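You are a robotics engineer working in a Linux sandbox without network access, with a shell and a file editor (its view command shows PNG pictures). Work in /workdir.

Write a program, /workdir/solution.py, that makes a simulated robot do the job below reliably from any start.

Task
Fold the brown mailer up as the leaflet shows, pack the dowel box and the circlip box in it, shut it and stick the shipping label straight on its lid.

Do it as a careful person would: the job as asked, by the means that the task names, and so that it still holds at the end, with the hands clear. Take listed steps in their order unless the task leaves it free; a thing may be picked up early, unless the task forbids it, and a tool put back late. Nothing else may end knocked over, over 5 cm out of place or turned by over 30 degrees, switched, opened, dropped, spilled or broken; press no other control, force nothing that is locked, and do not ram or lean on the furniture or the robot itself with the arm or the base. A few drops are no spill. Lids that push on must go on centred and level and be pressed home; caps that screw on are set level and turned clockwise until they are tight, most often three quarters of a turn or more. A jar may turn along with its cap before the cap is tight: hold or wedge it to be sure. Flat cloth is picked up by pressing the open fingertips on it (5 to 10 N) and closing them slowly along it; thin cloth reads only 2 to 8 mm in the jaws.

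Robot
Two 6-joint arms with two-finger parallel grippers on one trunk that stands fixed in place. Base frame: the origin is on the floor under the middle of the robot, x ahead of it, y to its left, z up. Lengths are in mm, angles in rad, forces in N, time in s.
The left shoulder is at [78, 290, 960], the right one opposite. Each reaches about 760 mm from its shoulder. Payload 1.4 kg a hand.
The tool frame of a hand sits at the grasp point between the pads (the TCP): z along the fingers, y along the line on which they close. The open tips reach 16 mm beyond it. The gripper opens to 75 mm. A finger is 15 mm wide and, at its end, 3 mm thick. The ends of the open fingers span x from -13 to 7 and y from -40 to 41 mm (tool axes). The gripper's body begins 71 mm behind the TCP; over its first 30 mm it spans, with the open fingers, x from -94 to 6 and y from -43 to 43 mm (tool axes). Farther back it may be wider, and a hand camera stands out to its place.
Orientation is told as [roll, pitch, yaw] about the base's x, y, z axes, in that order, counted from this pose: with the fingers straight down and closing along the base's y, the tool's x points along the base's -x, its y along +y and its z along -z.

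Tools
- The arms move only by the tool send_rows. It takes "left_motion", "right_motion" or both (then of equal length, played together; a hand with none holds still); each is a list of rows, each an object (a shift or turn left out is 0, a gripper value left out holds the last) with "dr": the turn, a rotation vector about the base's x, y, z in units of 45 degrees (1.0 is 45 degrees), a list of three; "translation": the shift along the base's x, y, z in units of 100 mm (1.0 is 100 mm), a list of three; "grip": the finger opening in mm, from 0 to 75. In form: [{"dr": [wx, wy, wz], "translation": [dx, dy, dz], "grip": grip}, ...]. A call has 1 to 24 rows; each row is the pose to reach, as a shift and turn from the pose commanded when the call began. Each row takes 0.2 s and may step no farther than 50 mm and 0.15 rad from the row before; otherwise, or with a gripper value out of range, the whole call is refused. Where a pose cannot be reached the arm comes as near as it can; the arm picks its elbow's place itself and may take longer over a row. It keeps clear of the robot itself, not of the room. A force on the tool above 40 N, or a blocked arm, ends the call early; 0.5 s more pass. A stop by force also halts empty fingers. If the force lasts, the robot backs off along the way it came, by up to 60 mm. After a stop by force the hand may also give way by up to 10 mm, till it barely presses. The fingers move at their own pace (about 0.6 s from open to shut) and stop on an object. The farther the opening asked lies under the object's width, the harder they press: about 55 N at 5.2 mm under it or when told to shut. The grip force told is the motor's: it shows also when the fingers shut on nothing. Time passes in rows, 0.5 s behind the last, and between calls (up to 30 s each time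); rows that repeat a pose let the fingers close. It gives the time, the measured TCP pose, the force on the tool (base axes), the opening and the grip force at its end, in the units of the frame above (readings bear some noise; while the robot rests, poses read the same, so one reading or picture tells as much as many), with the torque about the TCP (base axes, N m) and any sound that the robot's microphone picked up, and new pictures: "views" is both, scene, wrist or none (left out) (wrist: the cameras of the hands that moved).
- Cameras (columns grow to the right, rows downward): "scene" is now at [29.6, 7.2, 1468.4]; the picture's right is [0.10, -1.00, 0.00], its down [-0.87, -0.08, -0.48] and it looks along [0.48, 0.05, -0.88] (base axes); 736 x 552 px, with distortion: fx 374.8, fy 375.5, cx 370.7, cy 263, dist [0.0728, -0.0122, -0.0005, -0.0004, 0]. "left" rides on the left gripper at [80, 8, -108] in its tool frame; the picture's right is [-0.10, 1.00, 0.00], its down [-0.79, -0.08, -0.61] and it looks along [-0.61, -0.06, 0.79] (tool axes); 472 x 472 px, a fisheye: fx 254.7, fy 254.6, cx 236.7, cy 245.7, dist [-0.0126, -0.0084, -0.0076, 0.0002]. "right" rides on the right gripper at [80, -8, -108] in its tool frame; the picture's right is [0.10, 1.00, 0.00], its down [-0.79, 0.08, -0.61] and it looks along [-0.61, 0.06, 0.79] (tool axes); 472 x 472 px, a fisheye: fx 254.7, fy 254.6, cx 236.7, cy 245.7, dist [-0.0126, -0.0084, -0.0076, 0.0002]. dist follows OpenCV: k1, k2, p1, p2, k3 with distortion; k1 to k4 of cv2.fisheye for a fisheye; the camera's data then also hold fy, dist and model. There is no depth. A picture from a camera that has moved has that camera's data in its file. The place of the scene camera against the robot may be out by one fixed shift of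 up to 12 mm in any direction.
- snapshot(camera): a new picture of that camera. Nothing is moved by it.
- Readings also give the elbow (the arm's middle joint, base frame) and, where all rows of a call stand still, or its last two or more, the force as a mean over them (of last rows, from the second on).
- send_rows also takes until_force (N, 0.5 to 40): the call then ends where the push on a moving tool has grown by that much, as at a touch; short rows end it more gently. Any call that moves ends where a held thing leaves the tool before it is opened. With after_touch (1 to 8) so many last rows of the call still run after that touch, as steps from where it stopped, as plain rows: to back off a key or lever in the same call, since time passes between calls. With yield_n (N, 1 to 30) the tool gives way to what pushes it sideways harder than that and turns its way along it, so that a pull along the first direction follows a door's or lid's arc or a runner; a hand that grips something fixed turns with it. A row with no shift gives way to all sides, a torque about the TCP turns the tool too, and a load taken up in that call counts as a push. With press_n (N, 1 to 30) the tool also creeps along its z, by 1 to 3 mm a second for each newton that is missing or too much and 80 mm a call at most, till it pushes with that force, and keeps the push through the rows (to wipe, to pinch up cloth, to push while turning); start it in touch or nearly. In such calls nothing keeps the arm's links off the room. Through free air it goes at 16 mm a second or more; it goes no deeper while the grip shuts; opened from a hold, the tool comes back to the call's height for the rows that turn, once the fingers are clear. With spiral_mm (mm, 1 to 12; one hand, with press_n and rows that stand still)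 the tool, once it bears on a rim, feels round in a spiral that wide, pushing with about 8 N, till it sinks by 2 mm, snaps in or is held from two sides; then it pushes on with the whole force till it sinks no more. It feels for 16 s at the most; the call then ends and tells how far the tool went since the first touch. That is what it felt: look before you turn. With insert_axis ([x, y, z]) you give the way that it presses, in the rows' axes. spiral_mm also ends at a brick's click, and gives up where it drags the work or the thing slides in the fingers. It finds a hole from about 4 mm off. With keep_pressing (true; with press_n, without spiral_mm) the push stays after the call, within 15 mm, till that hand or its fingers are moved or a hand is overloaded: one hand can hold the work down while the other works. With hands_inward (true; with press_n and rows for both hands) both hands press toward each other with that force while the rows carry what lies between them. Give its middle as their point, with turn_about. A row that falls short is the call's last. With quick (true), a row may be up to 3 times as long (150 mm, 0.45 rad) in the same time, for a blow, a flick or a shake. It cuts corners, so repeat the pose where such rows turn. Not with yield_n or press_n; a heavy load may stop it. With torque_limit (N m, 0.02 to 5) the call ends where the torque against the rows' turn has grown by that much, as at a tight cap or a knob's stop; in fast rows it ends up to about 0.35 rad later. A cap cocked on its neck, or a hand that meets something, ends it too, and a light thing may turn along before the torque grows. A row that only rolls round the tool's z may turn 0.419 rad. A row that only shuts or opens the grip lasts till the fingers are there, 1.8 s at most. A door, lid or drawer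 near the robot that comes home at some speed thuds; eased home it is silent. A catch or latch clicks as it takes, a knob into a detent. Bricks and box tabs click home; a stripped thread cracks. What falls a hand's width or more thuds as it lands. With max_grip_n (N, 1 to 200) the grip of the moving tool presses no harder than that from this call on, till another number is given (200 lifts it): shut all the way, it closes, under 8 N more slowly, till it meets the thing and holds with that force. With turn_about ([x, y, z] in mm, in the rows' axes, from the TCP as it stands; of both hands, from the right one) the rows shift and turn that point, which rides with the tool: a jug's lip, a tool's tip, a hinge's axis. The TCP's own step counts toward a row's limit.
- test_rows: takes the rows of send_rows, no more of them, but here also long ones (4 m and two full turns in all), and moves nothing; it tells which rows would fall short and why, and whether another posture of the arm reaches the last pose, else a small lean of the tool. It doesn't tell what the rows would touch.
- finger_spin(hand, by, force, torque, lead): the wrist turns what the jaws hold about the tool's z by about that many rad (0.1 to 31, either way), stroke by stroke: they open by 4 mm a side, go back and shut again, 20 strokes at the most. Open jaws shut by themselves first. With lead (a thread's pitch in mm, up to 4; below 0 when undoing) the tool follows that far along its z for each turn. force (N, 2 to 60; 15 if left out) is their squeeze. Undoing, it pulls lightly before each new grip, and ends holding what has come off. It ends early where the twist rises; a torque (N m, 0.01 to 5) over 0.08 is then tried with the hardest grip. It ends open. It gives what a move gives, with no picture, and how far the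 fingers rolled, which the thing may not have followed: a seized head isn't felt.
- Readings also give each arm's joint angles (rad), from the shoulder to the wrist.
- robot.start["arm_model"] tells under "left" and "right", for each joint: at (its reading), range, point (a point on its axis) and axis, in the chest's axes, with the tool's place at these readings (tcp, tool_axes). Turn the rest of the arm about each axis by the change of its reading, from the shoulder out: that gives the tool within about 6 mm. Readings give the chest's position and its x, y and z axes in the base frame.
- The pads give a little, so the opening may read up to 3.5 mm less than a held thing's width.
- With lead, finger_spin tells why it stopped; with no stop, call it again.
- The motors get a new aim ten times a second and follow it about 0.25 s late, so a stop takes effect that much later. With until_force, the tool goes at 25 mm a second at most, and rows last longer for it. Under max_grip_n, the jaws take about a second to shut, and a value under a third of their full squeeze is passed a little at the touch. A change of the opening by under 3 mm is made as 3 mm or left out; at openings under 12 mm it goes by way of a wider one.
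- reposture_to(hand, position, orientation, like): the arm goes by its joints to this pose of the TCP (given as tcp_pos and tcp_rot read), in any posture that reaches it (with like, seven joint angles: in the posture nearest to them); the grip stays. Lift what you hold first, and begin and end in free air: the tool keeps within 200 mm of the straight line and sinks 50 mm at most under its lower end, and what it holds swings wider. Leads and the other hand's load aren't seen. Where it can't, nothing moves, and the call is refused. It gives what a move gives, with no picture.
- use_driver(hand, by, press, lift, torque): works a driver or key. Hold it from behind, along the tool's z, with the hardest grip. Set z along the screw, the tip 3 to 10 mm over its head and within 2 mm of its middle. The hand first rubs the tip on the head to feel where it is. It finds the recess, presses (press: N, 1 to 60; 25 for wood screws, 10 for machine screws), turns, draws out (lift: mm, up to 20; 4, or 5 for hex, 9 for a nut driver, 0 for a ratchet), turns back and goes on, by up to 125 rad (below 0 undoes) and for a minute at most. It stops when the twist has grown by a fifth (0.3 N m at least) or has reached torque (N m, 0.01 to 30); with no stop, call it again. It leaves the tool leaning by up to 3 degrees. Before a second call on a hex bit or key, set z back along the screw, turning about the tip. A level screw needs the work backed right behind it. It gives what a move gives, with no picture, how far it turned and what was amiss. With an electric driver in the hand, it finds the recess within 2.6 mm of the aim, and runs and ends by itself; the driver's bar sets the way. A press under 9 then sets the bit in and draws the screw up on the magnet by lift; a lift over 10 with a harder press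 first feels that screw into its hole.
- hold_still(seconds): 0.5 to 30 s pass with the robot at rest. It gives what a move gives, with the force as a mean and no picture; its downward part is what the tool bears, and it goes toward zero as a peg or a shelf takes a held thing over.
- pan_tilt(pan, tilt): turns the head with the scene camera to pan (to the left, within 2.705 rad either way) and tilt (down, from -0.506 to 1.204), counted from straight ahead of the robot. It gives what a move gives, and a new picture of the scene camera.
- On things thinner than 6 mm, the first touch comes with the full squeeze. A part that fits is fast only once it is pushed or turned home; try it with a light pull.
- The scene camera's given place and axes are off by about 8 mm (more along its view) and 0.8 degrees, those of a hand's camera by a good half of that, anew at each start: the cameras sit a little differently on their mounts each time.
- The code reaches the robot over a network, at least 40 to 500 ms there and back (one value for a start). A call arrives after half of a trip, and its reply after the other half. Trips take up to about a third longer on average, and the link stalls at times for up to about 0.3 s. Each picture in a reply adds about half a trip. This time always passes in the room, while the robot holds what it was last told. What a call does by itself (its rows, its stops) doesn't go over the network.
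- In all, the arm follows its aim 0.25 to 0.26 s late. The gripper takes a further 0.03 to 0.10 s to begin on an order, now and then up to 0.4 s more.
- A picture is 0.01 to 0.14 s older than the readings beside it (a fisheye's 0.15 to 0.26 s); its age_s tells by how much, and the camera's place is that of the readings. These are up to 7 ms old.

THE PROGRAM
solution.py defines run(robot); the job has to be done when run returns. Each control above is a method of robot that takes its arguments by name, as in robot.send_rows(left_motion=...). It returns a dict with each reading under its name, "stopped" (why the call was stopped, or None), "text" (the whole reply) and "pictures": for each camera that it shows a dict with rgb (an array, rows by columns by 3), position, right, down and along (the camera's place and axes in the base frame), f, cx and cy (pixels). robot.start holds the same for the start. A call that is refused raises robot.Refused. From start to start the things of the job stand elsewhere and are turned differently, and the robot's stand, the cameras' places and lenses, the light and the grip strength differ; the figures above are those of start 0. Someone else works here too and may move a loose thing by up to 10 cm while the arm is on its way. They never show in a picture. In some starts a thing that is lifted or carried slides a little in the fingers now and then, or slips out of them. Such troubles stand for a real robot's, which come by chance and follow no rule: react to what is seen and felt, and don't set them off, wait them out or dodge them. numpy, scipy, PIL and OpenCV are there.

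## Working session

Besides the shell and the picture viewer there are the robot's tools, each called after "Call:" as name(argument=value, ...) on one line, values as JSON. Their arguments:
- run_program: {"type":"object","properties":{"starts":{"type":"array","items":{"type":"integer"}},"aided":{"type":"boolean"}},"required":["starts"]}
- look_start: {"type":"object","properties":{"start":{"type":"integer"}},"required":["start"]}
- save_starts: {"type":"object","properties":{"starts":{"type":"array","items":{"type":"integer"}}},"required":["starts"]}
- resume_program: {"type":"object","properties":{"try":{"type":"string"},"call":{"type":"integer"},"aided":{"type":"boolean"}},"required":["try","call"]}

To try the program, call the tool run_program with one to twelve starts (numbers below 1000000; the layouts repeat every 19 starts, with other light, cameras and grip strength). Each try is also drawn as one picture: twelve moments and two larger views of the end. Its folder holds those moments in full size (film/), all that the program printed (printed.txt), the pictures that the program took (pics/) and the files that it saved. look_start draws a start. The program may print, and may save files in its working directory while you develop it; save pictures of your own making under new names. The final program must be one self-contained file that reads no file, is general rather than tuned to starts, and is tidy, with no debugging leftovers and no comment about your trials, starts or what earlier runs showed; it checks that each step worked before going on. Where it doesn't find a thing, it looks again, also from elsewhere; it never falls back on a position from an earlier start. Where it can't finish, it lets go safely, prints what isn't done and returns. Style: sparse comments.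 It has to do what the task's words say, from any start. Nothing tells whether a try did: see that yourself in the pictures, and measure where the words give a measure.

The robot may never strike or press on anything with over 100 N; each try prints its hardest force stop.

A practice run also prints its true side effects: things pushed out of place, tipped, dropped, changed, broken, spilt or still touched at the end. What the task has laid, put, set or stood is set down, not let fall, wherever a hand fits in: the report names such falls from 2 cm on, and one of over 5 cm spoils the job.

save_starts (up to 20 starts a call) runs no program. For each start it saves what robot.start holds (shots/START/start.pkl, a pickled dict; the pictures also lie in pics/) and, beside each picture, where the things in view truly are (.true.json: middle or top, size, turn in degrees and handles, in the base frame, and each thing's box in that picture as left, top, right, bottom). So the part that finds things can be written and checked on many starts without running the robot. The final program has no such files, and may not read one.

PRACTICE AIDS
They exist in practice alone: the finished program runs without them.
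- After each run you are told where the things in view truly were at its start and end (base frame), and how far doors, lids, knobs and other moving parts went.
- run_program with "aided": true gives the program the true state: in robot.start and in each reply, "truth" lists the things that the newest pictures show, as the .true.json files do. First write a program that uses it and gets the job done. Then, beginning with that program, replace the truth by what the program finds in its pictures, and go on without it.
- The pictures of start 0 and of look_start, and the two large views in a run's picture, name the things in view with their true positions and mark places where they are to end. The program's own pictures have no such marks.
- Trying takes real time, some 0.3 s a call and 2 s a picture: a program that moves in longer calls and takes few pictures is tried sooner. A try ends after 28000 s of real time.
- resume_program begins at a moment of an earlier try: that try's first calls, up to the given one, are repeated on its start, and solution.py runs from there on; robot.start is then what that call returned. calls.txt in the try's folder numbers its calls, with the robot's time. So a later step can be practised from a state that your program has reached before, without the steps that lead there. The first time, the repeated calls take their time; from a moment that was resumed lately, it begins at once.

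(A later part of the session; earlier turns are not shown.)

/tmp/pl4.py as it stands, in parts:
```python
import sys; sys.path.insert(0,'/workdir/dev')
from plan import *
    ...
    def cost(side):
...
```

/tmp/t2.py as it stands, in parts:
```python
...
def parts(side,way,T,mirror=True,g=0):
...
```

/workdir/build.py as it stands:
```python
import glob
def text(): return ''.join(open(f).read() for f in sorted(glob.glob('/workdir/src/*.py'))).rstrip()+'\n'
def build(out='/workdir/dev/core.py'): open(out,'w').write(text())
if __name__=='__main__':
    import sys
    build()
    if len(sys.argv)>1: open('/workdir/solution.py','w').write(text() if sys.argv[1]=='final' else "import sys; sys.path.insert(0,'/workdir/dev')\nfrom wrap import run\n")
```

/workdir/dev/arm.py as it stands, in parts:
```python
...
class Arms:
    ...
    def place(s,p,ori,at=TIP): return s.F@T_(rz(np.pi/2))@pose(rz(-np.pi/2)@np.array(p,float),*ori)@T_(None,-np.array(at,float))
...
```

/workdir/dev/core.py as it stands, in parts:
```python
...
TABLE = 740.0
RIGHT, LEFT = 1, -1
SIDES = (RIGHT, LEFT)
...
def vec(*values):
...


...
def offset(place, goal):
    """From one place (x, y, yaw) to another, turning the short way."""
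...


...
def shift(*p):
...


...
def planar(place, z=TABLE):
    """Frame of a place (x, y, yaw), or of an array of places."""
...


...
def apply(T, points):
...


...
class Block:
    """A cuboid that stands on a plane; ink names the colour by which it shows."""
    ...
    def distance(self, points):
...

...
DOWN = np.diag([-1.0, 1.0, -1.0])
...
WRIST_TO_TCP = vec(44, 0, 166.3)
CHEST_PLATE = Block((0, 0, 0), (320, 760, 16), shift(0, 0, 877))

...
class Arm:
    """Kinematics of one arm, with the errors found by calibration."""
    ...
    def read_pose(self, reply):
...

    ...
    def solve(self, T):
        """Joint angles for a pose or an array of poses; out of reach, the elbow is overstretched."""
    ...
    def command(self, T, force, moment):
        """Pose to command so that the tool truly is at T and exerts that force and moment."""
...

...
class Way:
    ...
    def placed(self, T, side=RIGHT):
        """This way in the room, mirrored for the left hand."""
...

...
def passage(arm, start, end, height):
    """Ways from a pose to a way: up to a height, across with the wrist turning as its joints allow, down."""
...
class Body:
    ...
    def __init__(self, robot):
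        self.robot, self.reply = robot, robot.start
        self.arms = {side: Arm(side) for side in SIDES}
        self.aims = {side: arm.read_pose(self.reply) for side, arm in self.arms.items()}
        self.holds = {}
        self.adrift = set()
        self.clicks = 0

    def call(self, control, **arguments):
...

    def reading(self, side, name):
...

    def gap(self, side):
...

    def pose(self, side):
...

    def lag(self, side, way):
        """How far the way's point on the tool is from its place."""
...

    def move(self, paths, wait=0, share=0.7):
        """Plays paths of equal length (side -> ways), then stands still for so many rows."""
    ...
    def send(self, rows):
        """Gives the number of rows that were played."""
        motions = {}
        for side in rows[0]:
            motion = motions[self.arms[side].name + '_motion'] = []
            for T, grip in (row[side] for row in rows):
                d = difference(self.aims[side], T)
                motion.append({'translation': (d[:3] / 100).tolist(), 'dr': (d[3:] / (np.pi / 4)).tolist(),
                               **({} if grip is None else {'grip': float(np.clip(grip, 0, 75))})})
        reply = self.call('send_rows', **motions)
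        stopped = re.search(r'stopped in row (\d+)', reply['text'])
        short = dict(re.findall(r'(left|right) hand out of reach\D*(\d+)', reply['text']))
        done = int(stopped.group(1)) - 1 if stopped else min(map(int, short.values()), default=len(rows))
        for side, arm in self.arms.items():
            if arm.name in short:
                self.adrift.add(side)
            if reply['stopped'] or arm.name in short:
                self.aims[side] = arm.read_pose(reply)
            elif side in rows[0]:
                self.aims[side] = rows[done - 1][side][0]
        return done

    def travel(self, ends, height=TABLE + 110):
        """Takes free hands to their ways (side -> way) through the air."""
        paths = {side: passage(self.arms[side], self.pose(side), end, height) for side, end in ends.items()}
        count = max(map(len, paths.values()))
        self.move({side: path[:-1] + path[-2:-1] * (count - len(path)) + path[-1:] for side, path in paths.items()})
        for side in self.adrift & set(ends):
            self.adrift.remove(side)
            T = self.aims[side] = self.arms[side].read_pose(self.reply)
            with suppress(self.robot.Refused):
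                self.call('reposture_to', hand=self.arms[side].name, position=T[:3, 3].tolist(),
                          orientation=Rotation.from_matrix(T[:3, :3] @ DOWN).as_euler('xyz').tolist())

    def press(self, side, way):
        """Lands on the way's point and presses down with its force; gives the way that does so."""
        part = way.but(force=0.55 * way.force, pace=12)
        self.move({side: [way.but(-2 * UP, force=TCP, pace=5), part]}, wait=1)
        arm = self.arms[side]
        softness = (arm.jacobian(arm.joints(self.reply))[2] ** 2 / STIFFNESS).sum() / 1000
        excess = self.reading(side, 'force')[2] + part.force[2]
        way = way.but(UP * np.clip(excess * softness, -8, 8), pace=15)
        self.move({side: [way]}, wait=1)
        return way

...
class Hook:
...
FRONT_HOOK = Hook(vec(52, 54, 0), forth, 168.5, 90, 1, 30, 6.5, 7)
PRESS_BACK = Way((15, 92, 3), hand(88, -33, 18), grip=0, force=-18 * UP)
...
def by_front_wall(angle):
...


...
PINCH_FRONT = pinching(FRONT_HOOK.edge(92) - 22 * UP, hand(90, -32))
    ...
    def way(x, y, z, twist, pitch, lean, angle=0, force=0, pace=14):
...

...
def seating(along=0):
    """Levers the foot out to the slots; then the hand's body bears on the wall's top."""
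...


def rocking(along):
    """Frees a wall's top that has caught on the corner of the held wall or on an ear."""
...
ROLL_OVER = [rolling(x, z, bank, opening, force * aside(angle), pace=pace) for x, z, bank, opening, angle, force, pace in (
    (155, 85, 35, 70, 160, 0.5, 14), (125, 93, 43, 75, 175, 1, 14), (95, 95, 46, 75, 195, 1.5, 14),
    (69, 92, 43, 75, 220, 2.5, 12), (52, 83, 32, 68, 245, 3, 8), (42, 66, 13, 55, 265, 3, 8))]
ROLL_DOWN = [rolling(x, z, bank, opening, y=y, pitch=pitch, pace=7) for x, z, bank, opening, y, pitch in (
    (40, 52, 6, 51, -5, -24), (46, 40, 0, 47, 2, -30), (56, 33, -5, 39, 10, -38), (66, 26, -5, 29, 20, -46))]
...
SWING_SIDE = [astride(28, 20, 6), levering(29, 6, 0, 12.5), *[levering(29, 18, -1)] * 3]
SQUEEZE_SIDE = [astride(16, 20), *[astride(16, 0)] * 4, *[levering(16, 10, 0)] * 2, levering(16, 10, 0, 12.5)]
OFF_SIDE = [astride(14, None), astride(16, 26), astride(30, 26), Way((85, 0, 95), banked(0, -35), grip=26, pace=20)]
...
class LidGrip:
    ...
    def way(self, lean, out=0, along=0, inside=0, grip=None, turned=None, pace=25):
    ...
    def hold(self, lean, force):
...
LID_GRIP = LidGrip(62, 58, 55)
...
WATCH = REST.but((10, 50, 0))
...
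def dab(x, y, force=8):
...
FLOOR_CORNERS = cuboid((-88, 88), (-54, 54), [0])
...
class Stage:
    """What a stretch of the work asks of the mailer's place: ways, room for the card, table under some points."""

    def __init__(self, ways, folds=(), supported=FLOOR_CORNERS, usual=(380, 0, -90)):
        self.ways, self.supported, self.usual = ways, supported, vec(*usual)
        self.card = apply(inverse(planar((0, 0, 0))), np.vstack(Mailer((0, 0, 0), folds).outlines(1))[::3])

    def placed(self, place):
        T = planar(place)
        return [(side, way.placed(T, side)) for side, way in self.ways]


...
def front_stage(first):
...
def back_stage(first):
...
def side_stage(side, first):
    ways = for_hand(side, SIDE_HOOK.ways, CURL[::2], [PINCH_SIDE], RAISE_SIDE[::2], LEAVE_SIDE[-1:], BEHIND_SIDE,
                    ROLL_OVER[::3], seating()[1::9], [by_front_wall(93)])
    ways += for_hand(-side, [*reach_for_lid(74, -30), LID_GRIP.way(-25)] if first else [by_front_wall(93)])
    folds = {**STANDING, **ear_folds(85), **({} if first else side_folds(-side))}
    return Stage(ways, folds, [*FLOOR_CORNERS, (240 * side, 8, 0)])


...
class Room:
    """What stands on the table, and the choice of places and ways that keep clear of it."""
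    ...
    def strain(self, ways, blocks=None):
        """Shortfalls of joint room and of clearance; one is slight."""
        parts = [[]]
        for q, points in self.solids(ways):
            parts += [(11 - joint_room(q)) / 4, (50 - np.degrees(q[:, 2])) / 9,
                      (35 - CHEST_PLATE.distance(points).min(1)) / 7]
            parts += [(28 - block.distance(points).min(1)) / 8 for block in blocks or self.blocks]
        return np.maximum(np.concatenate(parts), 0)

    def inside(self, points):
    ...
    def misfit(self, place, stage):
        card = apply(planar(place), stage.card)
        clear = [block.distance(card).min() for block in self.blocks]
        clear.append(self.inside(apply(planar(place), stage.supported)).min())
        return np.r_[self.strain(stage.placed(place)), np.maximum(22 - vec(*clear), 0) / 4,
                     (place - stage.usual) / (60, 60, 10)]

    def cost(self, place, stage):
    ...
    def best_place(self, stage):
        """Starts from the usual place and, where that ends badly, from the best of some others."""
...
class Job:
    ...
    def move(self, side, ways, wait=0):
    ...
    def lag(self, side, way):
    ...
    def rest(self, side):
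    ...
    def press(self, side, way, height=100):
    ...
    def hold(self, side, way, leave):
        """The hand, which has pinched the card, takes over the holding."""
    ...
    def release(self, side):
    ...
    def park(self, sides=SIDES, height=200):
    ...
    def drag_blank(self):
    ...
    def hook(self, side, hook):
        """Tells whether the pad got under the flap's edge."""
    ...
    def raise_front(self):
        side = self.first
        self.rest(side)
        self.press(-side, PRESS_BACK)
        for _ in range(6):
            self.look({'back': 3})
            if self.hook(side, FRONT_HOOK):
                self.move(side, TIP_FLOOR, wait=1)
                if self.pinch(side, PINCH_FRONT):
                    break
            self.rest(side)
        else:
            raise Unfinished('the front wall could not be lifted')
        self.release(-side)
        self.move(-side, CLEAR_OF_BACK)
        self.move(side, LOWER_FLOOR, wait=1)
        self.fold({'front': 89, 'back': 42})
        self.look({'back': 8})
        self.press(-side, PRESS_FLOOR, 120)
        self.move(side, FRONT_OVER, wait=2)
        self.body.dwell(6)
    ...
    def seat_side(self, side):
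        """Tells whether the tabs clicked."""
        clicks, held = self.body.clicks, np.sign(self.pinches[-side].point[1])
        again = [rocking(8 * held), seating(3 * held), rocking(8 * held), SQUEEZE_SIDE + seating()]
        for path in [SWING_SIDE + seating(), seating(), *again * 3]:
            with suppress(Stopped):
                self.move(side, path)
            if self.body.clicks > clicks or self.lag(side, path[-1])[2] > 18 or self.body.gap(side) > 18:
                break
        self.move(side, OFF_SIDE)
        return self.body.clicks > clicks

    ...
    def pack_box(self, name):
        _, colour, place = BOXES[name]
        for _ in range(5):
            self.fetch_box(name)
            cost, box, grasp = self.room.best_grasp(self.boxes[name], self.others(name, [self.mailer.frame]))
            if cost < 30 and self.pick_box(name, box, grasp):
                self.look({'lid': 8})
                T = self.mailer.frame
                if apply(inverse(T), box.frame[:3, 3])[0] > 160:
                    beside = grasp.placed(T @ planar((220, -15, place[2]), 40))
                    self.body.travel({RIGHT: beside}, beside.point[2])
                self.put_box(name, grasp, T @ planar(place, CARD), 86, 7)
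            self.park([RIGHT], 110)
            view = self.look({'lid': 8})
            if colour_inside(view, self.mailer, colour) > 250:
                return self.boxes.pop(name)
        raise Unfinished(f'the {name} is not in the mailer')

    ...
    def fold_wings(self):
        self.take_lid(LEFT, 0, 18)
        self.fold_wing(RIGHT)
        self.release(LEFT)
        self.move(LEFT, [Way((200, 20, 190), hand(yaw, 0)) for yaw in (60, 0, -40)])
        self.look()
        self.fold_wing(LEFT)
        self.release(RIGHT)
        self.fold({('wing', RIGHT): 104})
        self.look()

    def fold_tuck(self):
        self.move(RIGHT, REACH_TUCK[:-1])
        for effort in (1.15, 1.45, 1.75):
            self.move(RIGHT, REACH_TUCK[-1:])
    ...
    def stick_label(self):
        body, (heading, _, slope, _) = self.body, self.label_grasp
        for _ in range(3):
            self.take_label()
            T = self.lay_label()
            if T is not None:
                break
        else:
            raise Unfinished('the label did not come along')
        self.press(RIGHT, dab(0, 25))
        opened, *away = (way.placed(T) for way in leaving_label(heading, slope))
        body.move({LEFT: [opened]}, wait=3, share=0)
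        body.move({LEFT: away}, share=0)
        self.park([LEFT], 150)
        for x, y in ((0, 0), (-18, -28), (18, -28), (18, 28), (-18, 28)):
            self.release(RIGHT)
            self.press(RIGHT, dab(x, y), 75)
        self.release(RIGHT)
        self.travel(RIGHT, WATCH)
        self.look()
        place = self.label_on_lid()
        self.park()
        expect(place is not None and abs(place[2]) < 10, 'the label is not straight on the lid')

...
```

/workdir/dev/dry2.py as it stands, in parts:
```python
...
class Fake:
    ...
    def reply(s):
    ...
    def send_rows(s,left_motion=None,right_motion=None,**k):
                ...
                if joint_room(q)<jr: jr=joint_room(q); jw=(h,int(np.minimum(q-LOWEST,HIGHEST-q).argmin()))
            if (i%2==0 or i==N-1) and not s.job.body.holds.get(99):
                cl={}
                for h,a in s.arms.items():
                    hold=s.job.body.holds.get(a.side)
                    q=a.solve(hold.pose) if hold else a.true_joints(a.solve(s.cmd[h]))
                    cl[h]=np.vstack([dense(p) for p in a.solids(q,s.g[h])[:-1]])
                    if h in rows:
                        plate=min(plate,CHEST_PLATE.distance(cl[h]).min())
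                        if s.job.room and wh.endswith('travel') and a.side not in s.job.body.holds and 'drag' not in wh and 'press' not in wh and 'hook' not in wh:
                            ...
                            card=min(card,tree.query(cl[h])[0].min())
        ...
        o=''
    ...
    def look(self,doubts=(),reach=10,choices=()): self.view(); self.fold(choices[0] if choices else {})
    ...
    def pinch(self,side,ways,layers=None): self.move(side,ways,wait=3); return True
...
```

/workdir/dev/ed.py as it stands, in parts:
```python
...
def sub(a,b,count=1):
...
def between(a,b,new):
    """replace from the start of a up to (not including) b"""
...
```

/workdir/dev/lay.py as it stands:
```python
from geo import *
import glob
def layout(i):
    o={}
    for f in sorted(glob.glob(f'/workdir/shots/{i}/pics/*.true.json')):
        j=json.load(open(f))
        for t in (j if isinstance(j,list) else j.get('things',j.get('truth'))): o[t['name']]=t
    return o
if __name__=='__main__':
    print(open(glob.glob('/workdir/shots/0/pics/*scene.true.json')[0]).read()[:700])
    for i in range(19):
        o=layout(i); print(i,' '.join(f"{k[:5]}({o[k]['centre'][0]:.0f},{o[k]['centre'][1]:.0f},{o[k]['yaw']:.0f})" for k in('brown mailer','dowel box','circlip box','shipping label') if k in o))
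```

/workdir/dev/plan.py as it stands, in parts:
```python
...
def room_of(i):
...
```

```bash
cd /workdir && cat > /tmp/e1.py <<'EOF'
import sys; sys.path.insert(0,'/workdir/dev')
from ed import *
sub("CHEST_PLATE = Block((0, 0, 0), (320, 760, 16), shift(0, 0, 877))","CHEST = Block((0, 0, 0), (310, 760, 110), shift(0, 0, 790))")
sub("""                      (35 - CHEST_PLATE.distance(points).min(1)) / 7]
            parts += [(28 - block.distance(points).min(1)) / 8 for block in blocks or self.blocks]
        return np.maximum(np.concatenate(parts), 0)
""","""                      (33 - CHEST.distance(points).min(1)) / 7]
            parts += [(28 - block.distance(points).min(1)) / 8 for block in blocks or self.blocks]
        parts.append([(24 - self.lead_room(side, way)) / 5 for side, way in ways if way.force[2] < -10])
        return np.maximum(np.concatenate(parts), 0)

    def lead_room(self, side, way):
        \"\"\"A hand that presses is commanded beyond its place, and that pose too must be clear of the chest.\"\"\"
        arm = self.arms[side]
        solids = arm.solids(arm.solve(arm.command(way.pose, way.force, way.moment)), 20)
        return CHEST.distance(np.vstack(solids[:-1]) - arm.error[:3]).min()
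""")
sub("ROLL_OVER[::3], seating()[1::9], [by_front_wall(93)])","ROLL_OVER[::3], [seating()[1], rocking(8)[1], by_front_wall(93)])")
# resync at once
sub("        self.adrift = set()\n","")
between("""        for side, arm in self.arms.items():
            if arm.name in short:
                self.adrift.add(side)""","    def press(self, side, way):","""        for side, arm in self.arms.items():
            if stopped or arm.name in short:
                self.aims[side] = arm.read_pose(reply)
            elif side in rows[0]:
                self.aims[side] = rows[done - 1][side][0]
            if arm.name in short and not stopped:
                self.settle(side)
        return done

    def settle(self, side):
        \"\"\"Makes the aim the commanded pose again.\"\"\"
        T, angles = self.aims[side], self.reading(side, 'joint angles')
        with suppress(self.robot.Refused):
            self.call('reposture_to', hand=self.arms[side].name, position=T[:3, 3].tolist(), like=angles.tolist(),
                      orientation=Rotation.from_matrix(T[:3, :3] @ DOWN).as_euler('xyz').tolist())

    def travel(self, ends, height=TABLE + 110):
        \"\"\"Takes free hands to their ways (side -> way) through the air.\"\"\"
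        paths = {side: passage(self.arms[side], self.pose(side), end, height) for side, end in ends.items()}
        count = max(map(len, paths.values()))
        self.move({side: path[:-1] + path[-2:-1] * (count - len(path)) + path[-1:] for side, path in paths.items()})

""")
sub("            if stopped or arm.name in short:","            if reply['stopped'] or arm.name in short:")
sub("            if arm.name in short and not stopped:","            if arm.name in short and not reply['stopped']:")
# seating
between("        again = [rocking(8 * held)","        self.move(side, OFF_SIDE)\n","""        squeeze, jammed = SQUEEZE_SIDE + seating(), False
        again = [rocking(8 * held), seating(3 * held), rocking(8 * held), squeeze]
        for path in [SWING_SIDE + seating(), seating(), *again * 3]:
            with suppress(Stopped):
                self.move(side, squeeze if jammed else path)
            high = self.lag(side, path[-1])[2]
            if self.body.clicks > clicks or high > 30 or self.body.gap(side) > 18:
                break
            jammed = high > 10 and not jammed
""")
# label
sub("""        self.park([LEFT], 150)
        for x, y in ((0, 0), (-18, -28), (18, -28), (18, 28), (-18, 28)):
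            self.release(RIGHT)
            self.press(RIGHT, dab(x, y), 75)
        self.release(RIGHT)
""","""        self.release(RIGHT)
        self.travel(RIGHT, WATCH)
        self.park([LEFT], 150)
        for x, y in ((0, 0), (-18, -28), (18, -28), (18, 28), (-18, 28)):
            self.press(RIGHT, dab(x, y), 75)
            self.release(RIGHT)
""")
# front
sub("""        side = self.first
        self.rest(side)
        self.press(-side, PRESS_BACK)
        for _ in range(6):
            self.look({'back': 3})
            if self.hook(side, FRONT_HOOK):
""","""        side = self.first
        for _ in range(7):
            before = self.mailer.place
            self.rest(side)
            if -side not in self.body.holds:
                self.press(-side, PRESS_BACK)
            self.look({'back': 3})
            if abs(offset(before, self.mailer.place)).max() > 25:
                self.release(-side)
                self.drag_blank()
            elif self.hook(side, FRONT_HOOK):
""")
sub("""                if self.pinch(side, PINCH_FRONT):
                    break
            self.rest(side)
""","""                if self.pinch(side, PINCH_FRONT):
                    break
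""")
EOF
python /tmp/e1.py && sed -i 's/CHEST_PLATE/CHEST/' dev/dry2.py && python build.py dev && (time python /tmp/pl4.py 0 1 2 3 4 5 6 7 8 > /tmp/o1 &  python /tmp/pl4.py 9 10 11 12 13 14 15 16 17 18 > /tmp/o2; wait); cat /tmp/o1 /tmp/o2
```

```text
 0 first -1 | F[ 358.   43. -119.] c1 d44/38 | B[ 347.   39. -107.] c0 d106/54 | E[380.   0. -90.] c0 d87/89 | S1[371.   7. -79.] c1 d71/27 | S2[395. -27. -94.] c0 d85/36 | C[372.  11. -93.] c3 d38/39
 1 first -1 | F[ 369.   42. -101.] c2 d46/51 | B[ 354.   40. -104.] c0 d113/69 | E[376. -21. -91.] c0 d81/83 | S1[387. -68. -84.] c2 d79/28 | S2[419. -37. -70.] c6 d33/27 | C[380. -14. -96.] c6 d39/43
 2 first  1 | F[406. -52. -73.] c1 d86/83 | B[383. -40. -75.] c0 d142/94 | E[380.   0. -90.] c0 d87/89 | S1[378.  21. -98.] c1 d75/27 | S2[392.   0. -89.] c0 d79/28 | C[381.   3. -94.] c0 d40/43
 3 first -1 | F[ 365.   45. -113.] c0 d48/43 | B[ 340.   41. -107.] c0 d97/45 | E[366. -19. -88.] c0 d68/70 | S1[378. -21. -82.] c1 d75/27 | S2[387. -41. -93.] c1 d75/29 | C[404. -11. -93.] c3 d37/38
 4 first -1 | F[ 357.  -95. -107.] c22 d37/37 | B[297.  -2. -99.] c2 d52/41 | E[366. -83. -79.] c7 d43/45 | S1[372. -19. -79.] c7 d73/27 | S2[ 398. -172.  -78.] c10 d44/29 | C[366. -58. -94.] c14 d31/33
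 5 first -1 | F[ 425.   92. -112.] c65 d105/101 | B[ 443.   42. -115.] c3 d171/111 | E[412.   0. -90.] c0 d119/121 | S1[420. -71. -81.] c6 d118/63 | S2[412.   0. -90.] c0 d97/43 | C[413.  -6. -92.] c1 d46/47
 6 first -1 | F[ 370.   -4. -113.] c1 d53/48 | B[ 336.   -7. -104.] c1 d94/55 | E[390. -77. -91.] c2 d93/96 | S1[378. -21. -82.] c1 d75/27 | S2[399. -74. -92.] c2 d86/38 | C[368. -67. -99.] c4 d36/38
 7 first  1 | F[425. -89. -69.] c56 d105/101 | B[439. -54. -66.] c3 d170/110 | E[409.   0. -90.] c0 d116/118 | S1[419.  70. -99.] c5 d116/62 | S2[409.  -4. -90.] c0 d94/41 | C[411.  -9. -92.] c1 d55/58
 8 first -1 | F[ 364.  -28. -113.] c2 d47/42 | B[ 335.   36. -103.] c0 d93/57 | E[363. -18. -89.] c0 d66/68 | S1[385. -58. -84.] c1 d79/28 | S2[ 399. -108.  -86.] c4 d77/29 | C[384. -10. -95.] c6 d40/44
 9 first -1 | F[ 399.   53. -108.] c1 d80/77 | B[ 377.   40. -104.] c0 d136/92 | E[380.   0. -90.] c0 d87/89 | S1[378. -21. -82.] c1 d75/27 | S2[392.  -0. -91.] c0 d79/28 | C[381.   3. -94.] c0 d40/43
10 first -1 | F[ 364.   29. -113.] c0 d48/43 | B[ 359.   29. -105.] c0 d118/71 | E[387. -49. -92.] c1 d89/91 | S1[378. -21. -82.] c1 d75/27 | S2[390. -46. -91.] c1 d77/28 | C[405. -28. -93.] c3 d36/38
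11 first -1 | F[ 406.   52. -107.] c1 d86/84 | B[ 384.   40. -105.] c0 d144/94 | E[380.   0. -90.] c0 d87/89 | S1[378. -21. -82.] c1 d75/27 | S2[393.  -3. -91.] c0 d79/28 | C[373.   2. -94.] c2 d38/39
12 first -1 | F[ 367.  -18. -110.] c1 d49/45 | B[ 358.  -19. -106.] c1 d117/68 | E[365. -95. -90.] c3 d70/72 | S1[380. -31. -82.] c1 d76/28 | S2[383. -89. -93.] c2 d72/27 | C[384. -60. -96.] c9 d30/34
13 first -1 | F[ 365.   52. -112.] c0 d48/43 | B[ 360.   40. -105.] c0 d119/73 | E[380.   0. -90.] c0 d87/89 | S1[378. -21. -82.] c1 d75/27 | S2[392.  -0. -91.] c0 d79/28 | C[372.  -3. -93.] c0 d38/39
14 first -1 | F[ 365.   52. -112.] c0 d48/43 | B[ 360.   40. -105.] c0 d119/73 | E[378.  -1. -90.] c0 d84/86 | S1[378. -21. -82.] c1 d75/27 | S2[390. -29. -91.] c0 d77/28 | C[381.   3. -94.] c3 d40/43
15 first -1 | F[ 411.  -36. -100.] c7 d87/90 | B[ 374.   43. -102.] c2 d131/99 | E[378.  -9. -90.] c0 d84/86 | S1[385. -56. -84.] c1 d78/28 | S2[420. -23. -72.] c4 d41/26 | C[382.  -7. -95.] c6 d40/43
16 first -1 | F[ 407.   52. -107.] c2 d87/85 | B[ 386.   40. -106.] c0 d145/94 | E[380.   0. -90.] c0 d87/89 | S1[378. -21. -82.] c1 d75/27 | S2[392.  -0. -91.] c0 d79/28 | C[383.  -1. -94.] c0 d34/38
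17 first -1 | F[370. -52. -95.] c7 d45/52 | B[ 327.   -8. -103.] c1 d84/49 | E[353. -45. -87.] c1 d51/53 | S1[378. -21. -81.] c6 d75/27 | S2[ 382. -155.  -80.] c8 d36/23 | C[370. -72. -98.] c10 d32/34
18 first -1 | F[ 404.   27. -107.] c2 d84/82 | B[ 381.   35. -105.] c0 d139/93 | E[380.   0. -90.] c0 d87/89 | S1[378. -21. -82.] c1 d75/27 | S2[386. -39. -93.] c1 d75/28 | C[381.   3. -94.] c3 d40/43
real	5m32.020s
user	5m11.155s
sys	0m0.251s
```

```bash
cd /workdir && cat dev/dry2.py | head -70; (time bash dev/dryall.sh) > /tmp/dryall.out 2>&1; cat /tmp/dryall.out
```

```text
# kinematic dry run of the real program: dry2.py layout...
import sys,os; sys.path.insert(0,'/workdir/dev')
import pickle,inspect,time,numpy as np
import core
from core import *
from plan import room_of
from scipy.spatial import cKDTree
class Refused(Exception): pass
def where(): return '/'.join(f.function for f in inspect.stack(0)[::-1] if f.filename.endswith('core.py') and f.function not in('move','send','call','<lambda>','<listcomp>','<dictcomp>'))[-50:]
def dense(P):
    n=len(P); i=np.arange(n); return np.vstack([P]+[(P+P[(i+k)%n])/2 for k in (1,2,n//2,n//3)])
class Fake:
    Refused=Refused
    def __init__(s,i):
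        s.start=pickle.load(open(f'/workdir/shots/{i}/start.pkl','rb')); s.t=0; s.n=0; s.pics=0
        s.arms={a.name:a for a in (Arm(1),Arm(-1))}; s.cmd={h:a.read_pose(s.start) for h,a in s.arms.items()}; s.g={h:75 for h in s.arms}; s.job=None; s.seen=set()
    def reply(s):
        r=dict(stopped=None,text='click' if 'seat_side' in where() else '',time_s=s.t,pictures={})
        for h,a in s.arms.items():
            T=s.cmd[h]; q=a.solve(T); e=a.side
            r.update({h+'_tcp_pos':T[:3,3],h+'_tcp_rot':Rotation.from_matrix(T[:3,:3]@DOWN).as_euler('xyz'),h+'_force':np.zeros(3),h+'_finger_gap':s.g[h],h+'_joint angles':[e*q[0],q[1],0,q[2],q[3],np.pi/2-e*q[4],-e*q[5]]})
        return r
    def snapshot(s,camera): s.n+=1; s.pics+=1; return s.reply()
    def pan_tilt(s,**k): s.n+=1; s.pics+=1; s.t+=1; return s.reply()
    def reposture_to(s,**k): s.n+=1; return s.reply()
    def hold_still(s,seconds): s.n+=1; s.t+=seconds; return s.reply()
    def send_rows(s,left_motion=None,right_motion=None,**k):
        s.n+=1; C=dict(s.cmd); rows={h:m for h,m in(('left',left_motion),('right',right_motion)) if m}; N=len(next(iter(rows.values()))); s.t+=.2*N+.5; worst=99; card=99; low=999; plate=99; jr=99; leaf=feed=99
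        wh=where(); tree=None
        assert N<=24 and len({len(m) for m in rows.values()})==1
        for i in range(N):
            for h,m in rows.items():
                T=frame(rotation(np.array(m[i]['dr'])*np.pi/4)@C[h][:3,:3],C[h][:3,3]+np.array(m[i]['translation'])*100); P=s.cmd[h]
                d=difference(P,T); assert np.linalg.norm(d[:3])<=50 and np.linalg.norm(d[3:])<=.15,(where(),d)
                s.cmd[h]=T; s.g[h]=m[i].get('grip',s.g[h]); q=s.arms[h].solve(T)
                if joint_room(q)<jr: jr=joint_room(q); jw=(h,int(np.minimum(q-LOWEST,HIGHEST-q).argmin()))
            if (i%2==0 or i==N-1) and not s.job.body.holds.get(99):
                cl={}
                for h,a in s.arms.items():
                    hold=s.job.body.holds.get(a.side)
                    q=a.solve(hold.pose) if hold else a.true_joints(a.solve(s.cmd[h]))
                    cl[h]=np.vstack([dense(p) for p in a.solids(q,s.g[h])[:-1]])
                    if h in rows:
                        plate=min(plate,CHEST.distance(cl[h]).min())
                        if s.job.room and wh.endswith('travel') and a.side not in s.job.body.holds and 'drag' not in wh and 'press' not in wh and 'hook' not in wh:
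                            if tree is None: tree=cKDTree(np.vstack([np.vstack([o.mean(0)+(o-o.mean(0))*t for t in np.linspace(.1,1,10)]) for o in s.job.mailer.outlines(1)]))
                            card=min(card,tree.query(cl[h])[0].min())
                        if s.job.room: leaf=min(leaf,s.job.room.leaflet.distance(cl[h]).min()); feed=min(feed,s.job.room.feeder.distance(cl[h]).min())
                worst=min(worst,cKDTree(cl['left']).query(cl['right'])[0].min())
        o=''
        if worst<20: o+=f' hands {worst:.0f}'
        if card<12: o+=f' card {card:.0f}'
        if plate<18: o+=f' plate {plate:.0f}'
        if jr<2: o+=f' joint {jw} {jr:.0f}'
        if leaf<15: o+=f' leaf {leaf:.0f}'
        if feed<15 and 'take_label' not in where(): o+=f' feeder {feed:.0f}'
        if o: print('  ',s.n,where(),o)
        return s.reply()
def go(i):
    f=Fake(i); job=f.job=Job(f); arms,table,lf,label,m,boxes=room_of(i)
    Job.view=lambda self,side=None: self.body.call('snapshot',camera='scene')
    def look(self,doubts=(),reach=10,choices=()): self.view(); self.fold(choices[0] if choices else {})
    core.colour_inside=lambda *a:999; core.likeness=lambda v,s:s.folds['lid']; Job.label_on_lid=lambda self:LAID
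    Job.look=look
    def pinch(self,side,ways,layers=None): self.move(side,ways,wait=3); return True
    Job.pinch=pinch; Job.holds_box=lambda self,n: True
    Body.lag=lambda *a: np.zeros(3)
    Sight.learn=lambda self,v,b:b; Sight.count=lambda *a:9
    core.find_blank=lambda v:m; core.find_label=lambda *a:label; core.find_table=lambda *a:table; core.find_leaflet=lambda v:lf
    pulled=[]; _pull=Room.pull
pack/pack_box/pick_box/t leaf 0:8
second_side/raise_side/hook feeder 1:8 15:11
second_side/latch_side/roll_side hands 1:8 4:5 15:13 17:7
second_side/latch_side/seat_side hands 1:2 4:0 6:16 8:6 10:18 12:14 15:1 17:2
shut_lid feeder 1:15 4:14 17:9
raise_front feeder 6:1 10:12 12:2
first_side/raise_side/hook feeder 7:3

real	7m24.572s
user	14m15.560s
sys	0m2.148s
```

```bash
cd /workdir && cat > /tmp/hh.py <<'EOF'
import sys; sys.path.insert(0,'/workdir/dev')
from plan import *
from scipy.spatial import cKDTree
arms={s:Arm(s) for s in SIDES}
def dense(P):
    n=len(P); i=np.arange(n); return np.vstack([P]+[(P+P[(i+k)%n])/2 for k in (1,2,n//2,n//3)])
def hh(place,side,ways,hold):
    T=planar(place); best=(999,)
    H=[dense(p) for p in arms[-side].solids(arms[-side].solve(hold.placed(T,-side).pose),2)[:-1]]
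    for k,w in enumerate(ways):
        w=w.placed(T,side); A=[dense(p) for p in arms[side].solids(arms[side].solve(w.pose),w.grip or 12)[:-1]]
        for i,a in enumerate(A):
            t=cKDTree(a)
            for j,h in enumerate(H):
                d=t.query(h)[0].min()
                if d<best[0]: best=(round(d),k,i,j)
    return best
ways=ROLL_OVER[-2:]+ROLL_DOWN+SWING_SIDE[:3]+seating()[:2]+seating()[-1:]
for p in ((380,0,-90),(392,0,-90),(392,0,-100),(392,0,-80),(392,0,-70),(419,-37,-70),(363,0,-85),(398,-172,-78),(347,-168,-90),(382,-155,-80),(367,-165,-96),(399,-108,-86),(399,-74,-92),(392,-100,-100)):
    print(p,hh(p,LEFT,ways,by_front_wall(93)),hh(p,RIGHT,ways,LID_GRIP.way(-25)))
EOF
python /tmp/hh.py
```

```text
(380, 0, -90) (33, 3, 6, 6) (82, 3, 0, 1)
(392, 0, -90) (34, 2, 1, 1) (82, 3, 0, 1)
(392, 0, -100) (28, 4, 6, 6) (78, 3, 0, 1)
(392, 0, -80) (23, 10, 6, 2) (82, 3, 0, 1)
(392, 0, -70) (5, 10, 6, 2) (82, 3, 0, 1)
(419, -37, -70) (5, 8, 6, 2) (82, 3, 0, 1)
(363, 0, -85) (28, 10, 6, 2) (82, 3, 0, 1)
(398, -172, -78) (0, 11, 6, 2) (82, 3, 0, 1)
(347, -168, -90) (13, 10, 6, 2) (82, 3, 0, 1)
(382, -155, -80) (3, 10, 6, 2) (82, 3, 0, 1)
(367, -165, -96) (28, 10, 6, 2) (83, 3, 0, 1)
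(399, -108, -86) (20, 10, 6, 2) (82, 3, 0, 1)
(399, -74, -92) (34, 2, 1, 1) (82, 3, 0, 1)
(392, -100, -100) (34, 2, 1, 1) (83, 3, 6, 1)
```

```bash
cd /workdir && cat >> /tmp/hh.py <<'EOF'
from scipy.spatial.distance import cdist
print()
for p in ((380,0,-90),(392,0,-90),(392,0,-100),(392,0,-80),(392,0,-70),(419,-37,-70),(363,0,-85),(398,-172,-78),(347,-168,-90),(382,-155,-80),(367,-165,-96),(399,-108,-86),(399,-74,-92),(392,-100,-100)):
    T=planar(p); P=[np.vstack(arms[s].solids(arms[s].solve(w.placed(T,s).pose),50)[:-1]) for s,w in ((LEFT,seating()[1]),(RIGHT,by_front_wall(93)))]
    Q=[np.vstack(arms[s].solids(arms[s].solve(w.placed(T,s).pose),50)[2:-1]) for s,w in ((LEFT,seating()[1]),(RIGHT,by_front_wall(93)))]
    print(p,round(cdist(*P).min()),round(cdist(*Q).min()))
EOF
python /tmp/hh.py | tail -14; head -30 src/a_geometry.py
```

```text
(380, 0, -90) 42 42
(392, 0, -90) 44 44
(392, 0, -100) 48 56
(392, 0, -80) 23 23
(392, 0, -70) 8 8
(419, -37, -70) 6 6
(363, 0, -85) 29 29
(398, -172, -78) 5 5
(347, -168, -90) 13 13
(382, -155, -80) 5 5
(367, -165, -96) 28 28
(399, -108, -86) 20 20
(399, -74, -92) 39 39
(392, -100, -100) 46 46
"""Folds a die-cut mailer, packs two boxes in it, shuts it and labels it.

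Lengths are in mm, forces in N and angles in degrees (joint angles in rad).
The mailer's frame lies on the table under the middle of its floor, with X to
its right, Y toward its lid and Z up. Hand paths are written for the right hand
in that frame and mirrored for the left one.
"""
import re
from contextlib import suppress
from copy import copy
from functools import cache
from itertools import permutations, product

import cv2
import numpy as np
from scipy.ndimage import map_coordinates
from scipy.optimize import least_squares, lsq_linear
from scipy.spatial import cKDTree
from scipy.spatial.transform import Rotation

TABLE = 740.0
RIGHT, LEFT = 1, -1
SIDES = (RIGHT, LEFT)
UP = np.array([0, 0, 1.0])


class Unfinished(Exception):
    """A step that could not be completed."""
```

```bash
cd /workdir && cat > /tmp/e2.py <<'EOF'
import sys; sys.path.insert(0,'/workdir/dev')
from ed import *
sub('''    """What a stretch of the work asks of the mailer's place: ways, room for the card, table under some points."""

    def __init__(self, ways, folds=(), supported=FLOOR_CORNERS, usual=(380, 0, -90)):
        self.ways, self.supported, self.usual = ways, supported, vec(*usual)
''','''    """What a stretch of the work asks of the mailer's place: ways, room for the card, table under some points.

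    With `together`, the hands are at the last two ways at the same time.
    """

    def __init__(self, ways, folds=(), supported=FLOOR_CORNERS, usual=(380, 0, -90), together=False):
        self.ways, self.supported, self.usual, self.together = ways, supported, vec(*usual), together
''')
sub("[seating()[1], rocking(8)[1], by_front_wall(93)])","[by_front_wall(93), rocking(8)[1], seating()[1]])")
sub("(240 * side, 8, 0)])","(240 * side, 8, 0)], together=not first)")
sub('''        card = apply(planar(place), stage.card)
        clear = [block.distance(card).min() for block in self.blocks]
        clear.append(self.inside(apply(planar(place), stage.supported)).min())
        return np.r_[self.strain(stage.placed(place)), np.maximum(22 - vec(*clear), 0) / 4,
                     (place - stage.usual) / (60, 60, 10)]
''','''        card, ways = apply(planar(place), stage.card), stage.placed(place)
        clear = [block.distance(card).min() for block in self.blocks]
        clear.append(self.inside(apply(planar(place), stage.supported)).min())
        if stage.together:
            right, left = (points[0] for _, points in self.solids(ways[-2:]))
            clear.append(cKDTree(right).query(left)[0].min() - 10)
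        return np.r_[self.strain(ways), np.maximum(22 - vec(*clear), 0) / 4, (place - stage.usual) / (60, 60, 10)]
''')
EOF
python /tmp/e2.py && python build.py dev && cat > /tmp/pl5.py <<'EOF'
import sys; sys.path.insert(0,'/workdir/dev')
from plan import *
for i in map(int,sys.argv[1:]):
    arms,table,lf,label,m,boxes=room_of(i); R=Room(arms,table,lf,label); o=f'{i:2d}'
    for first in (1,-1):
        tot=0
        for n,st in (('F',front_stage(first)),('B',back_stage(first)),('S1',side_stage(-first,True)),('S2',side_stage(first,False))):
            p=R.best_place(st); o+=f' {n}{p}{R.cost(p,st):.0f}'
        o+=' |'
    print(o,flush=True)
EOF
(python /tmp/pl5.py 0 1 3 4 6 8 > /tmp/o1 &  python /tmp/pl5.py 10 12 15 17 18 5 7 > /tmp/o2; wait); cat /tmp/o1 /tmp/o2
```

```text
 0 F[357. -67. -61.]2 B[334. -38. -72.]0 S1[ 367.  -18. -101.]2 S2[392.   0. -89.]0 | F[ 358.   43. -119.]1 B[ 347.   39. -107.]0 S1[371.   7. -79.]1 S2[395. -27. -94.]0 |
 1 F[365. -52. -68.]0 B[338. -75. -75.]1 S1[ 344.  -85. -109.]7 S2[392.   0. -89.]0 | F[ 369.   42. -101.]2 B[ 354.   40. -104.]0 S1[387. -68. -84.]2 S2[ 380. -108.  -93.]3 |
 3 F[365. -52. -68.]0 B[360. -41. -75.]7 S1[ 361.  -38. -103.]2 S2[392.   0. -89.]0 | F[ 365.   45. -113.]0 B[ 340.   41. -107.]0 S1[378. -21. -82.]1 S2[387. -41. -93.]1 |
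 4 F[355. -92. -60.]4 B[ 308. -151.  -72.]6 S1[ 310. -148. -112.]26 S2[392.   0. -89.]0 | F[ 357.  -95. -107.]22 B[297.  -2. -99.]2 S1[372. -19. -79.]7 S2[ 349. -166.  -99.]9 |
 6 F[365. -52. -68.]0 B[360. -40. -75.]7 S1[ 358.  -72. -107.]5 S2[392.   0. -89.]0 | F[ 370.   -4. -113.]1 B[ 336.   -7. -104.]1 S1[378. -21. -82.]1 S2[380. -73. -95.]2 |
 8 F[365. -52. -68.]0 B[331. -70. -73.]1 S1[ 338.  -88. -109.]6 S2[392.   0. -89.]0 | F[ 364.  -28. -113.]2 B[ 335.   36. -103.]0 S1[385. -58. -84.]1 S2[ 380. -108.  -93.]4 |
10 F[365. -52. -68.]0 B[360. -40. -75.]7 S1[ 362.  -37. -103.]2 S2[392.   0. -89.]0 | F[ 364.   29. -113.]0 B[ 359.   29. -105.]0 S1[378. -21. -82.]1 S2[389. -46. -91.]1 |
12 F[365. -52. -68.]0 B[360. -56. -76.]8 S1[ 348.  -80. -108.]5 S2[392.  -2. -89.]0 | F[ 367.  -18. -110.]1 B[ 358.  -19. -106.]1 S1[380. -31. -82.]1 S2[383. -89. -93.]2 |
15 F[403. -54. -73.]1 B[390. -84. -66.]2 S1[ 376.  -75. -105.]15 S2[392.   0. -89.]0 | F[ 411.  -36. -100.]7 B[ 374.   43. -102.]2 S1[385. -56. -84.]1 S2[379. -91. -95.]3 |
17 F[367. -98. -69.]1 B[305. -80. -76.]2 S1[ 312. -141. -112.]21 S2[384. -17. -85.]0 | F[370. -52. -95.]7 B[ 327.   -8. -103.]1 S1[378. -21. -81.]6 S2[ 356. -160.  -98.]8 |
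18 F[403. -54. -73.]1 B[383. -52. -73.]0 S1[ 380.  -39. -104.]3 S2[392.   0. -89.]0 | F[ 404.   27. -107.]2 B[ 381.   35. -105.]0 S1[378. -21. -82.]1 S2[386. -39. -93.]1 |
 5 F[425. -92. -68.]65 B[443. -42. -65.]3 S1[420.  71. -99.]6 S2[412.  -4. -90.]0 | F[ 425.   92. -112.]65 B[ 443.   42. -115.]3 S1[420. -71. -81.]6 S2[412.   0. -90.]0 |
 7 F[425. -89. -69.]56 B[439. -54. -66.]3 S1[419.  70. -99.]5 S2[409.  -4. -90.]0 | F[ 426.   65. -109.]59 B[ 440.   42. -114.]3 S1[419. -68. -81.]5 S2[409.  -0. -90.]0 |
```

```bash
cd /workdir && (time bash dev/dryall.sh 4 17 1 15 7 6 12 8) > /tmp/dryall.out 2>&1; cat /tmp/dryall.out; cat /tmp/dry4.txt /tmp/dry7.txt /tmp/dry6.txt | cut -c1-150
```

```text
shut_lid feeder 4:14 17:9 1:15
first_side/raise_side/hook feeder 7:3
raise_front feeder 6:1 12:2

real	5m3.231s
user	9m12.067s
sys	0m1.290s
   122 fold_ears/fold_ear  feeder 11
   169 second_side/take_front/hand_over/release  feeder -0
   192 second_side/latch_side/seat_side  hands 10
   193 second_side/latch_side/seat_side  hands 11
   229 pack/pack_box/travel  card 10
   248 fold_wings/release  feeder -4
   260 shut_lid/fold_tuck  joint ('left', 5) 0
   261 shut_lid/fold_tuck  joint ('left', 5) 1
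   268 shut_lid  feeder 14
   276 stick_label/take_label/park/travel  joint ('left', 3) 0
4 first -1 lab (0, 26, 44)  0:21 1:26 2:18 3:59 4:31 5:70 6:68 7:66 8:63 9:49 10:40 11:71 | calls 316 pics 65 t 583 cpu 99
   43 raise_front/press/travel/travel  joint ('left', 2) 0
   52 raise_front  joint ('right', 3) -0
   132 first_side/raise_side/hook/travel/travel  joint ('left', 3) -0
   133 first_side/raise_side/hook  feeder 10
   134 first_side/raise_side/hook  feeder 3
   261 stick_label/take_label/park/travel  joint ('left', 3) 0
7 first 1 lab (0, 26, 44)  0:21 1:4 2:18 3:59 4:32 5:70 6:69 7:66 8:68 9:50 10:40 11:72 | calls 301 pics 62 t 568 cpu 66
   96 raise_front  feeder 1
   98 raise_front  feeder 8
   190 second_side/take_front/hand_over/release  feeder 14
   213 second_side/latch_side/seat_side  hands 19
   233 pack/pack_box/travel  plate 10
   234 pack/pack_box/put_box/travel  plate 17
   250 pack/pack_box/travel  plate 10
   251 pack/pack_box/put_box/travel  plate 17
   297 stick_label/take_label/park/travel  joint ('left', 3) -0
6 first -1 lab (-20, 38, 44)  0:21 1:42 2:35 3:58 4:31 5:71 6:67 7:64 8:56 9:49 10:39 11:71 | calls 337 pics 70 t 604 cpu 78
```

```bash
cd /workdir && cat > /tmp/e3.py <<'EOF'
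import sys; sys.path.insert(0,'/workdir/dev')
from ed import *
sub("planar((220, -15, place[2]), 40)","planar((220, 5, place[2]), 40)")
EOF
python /tmp/e3.py && python build.py dev && rm -rf /tmp/src_106 && cp -r src /tmp/src_106
cat dev/verdict.py
```

```text
import pickle,sys,glob,numpy as np
def stream(f):
    with open(f,'rb') as h:
        while True:
            try: yield pickle.load(h)
            except EOFError: return
def short(n): return ''.join(w[0] for w in n.split()[2:]) if n.count(' ')>2 else 'lid'
for pat in sys.argv[1:]:
  for d in sorted(glob.glob('/workdir/runs/'+pat+'*')):
    A={};T={};M=None;t=0
    for n,c,r in stream(d+'/replies.pkl'):
        t=r['time_s']
        for x in r.get('truth',[]):
            if 'now' in x: A[short(x['name'])]=x['now']
            elif x['name']=='brown mailer': M=x
            elif 'yaw' in x and M: T[x['name']]=(x,M,n)
    if M is None: print(d,'no truth'); continue
    o=d.split('/')[-1]+f' n={n} t={t:.0f} '+' '.join(f'{k}={v:.0f}' for k,v in sorted(A.items()))
    for k in('dowel box','circlip box','shipping label'):
        if k in T:
            x,m,n=T[k]; a=np.radians(m['yaw']); dx,dy=np.subtract(x['centre'][:2],m['centre'][:2])
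            o+=f"\n    {k}@{n} X{dx*np.cos(a)+dy*np.sin(a):.0f} Y{-dx*np.sin(a)+dy*np.cos(a):.0f} z{x['centre'][2]:.0f} yaw{(x['yaw']-m['yaw']+90)%180-90:.0f} tilt{x['tilt']} {x['foot_top_z']}"
    print(o)
```

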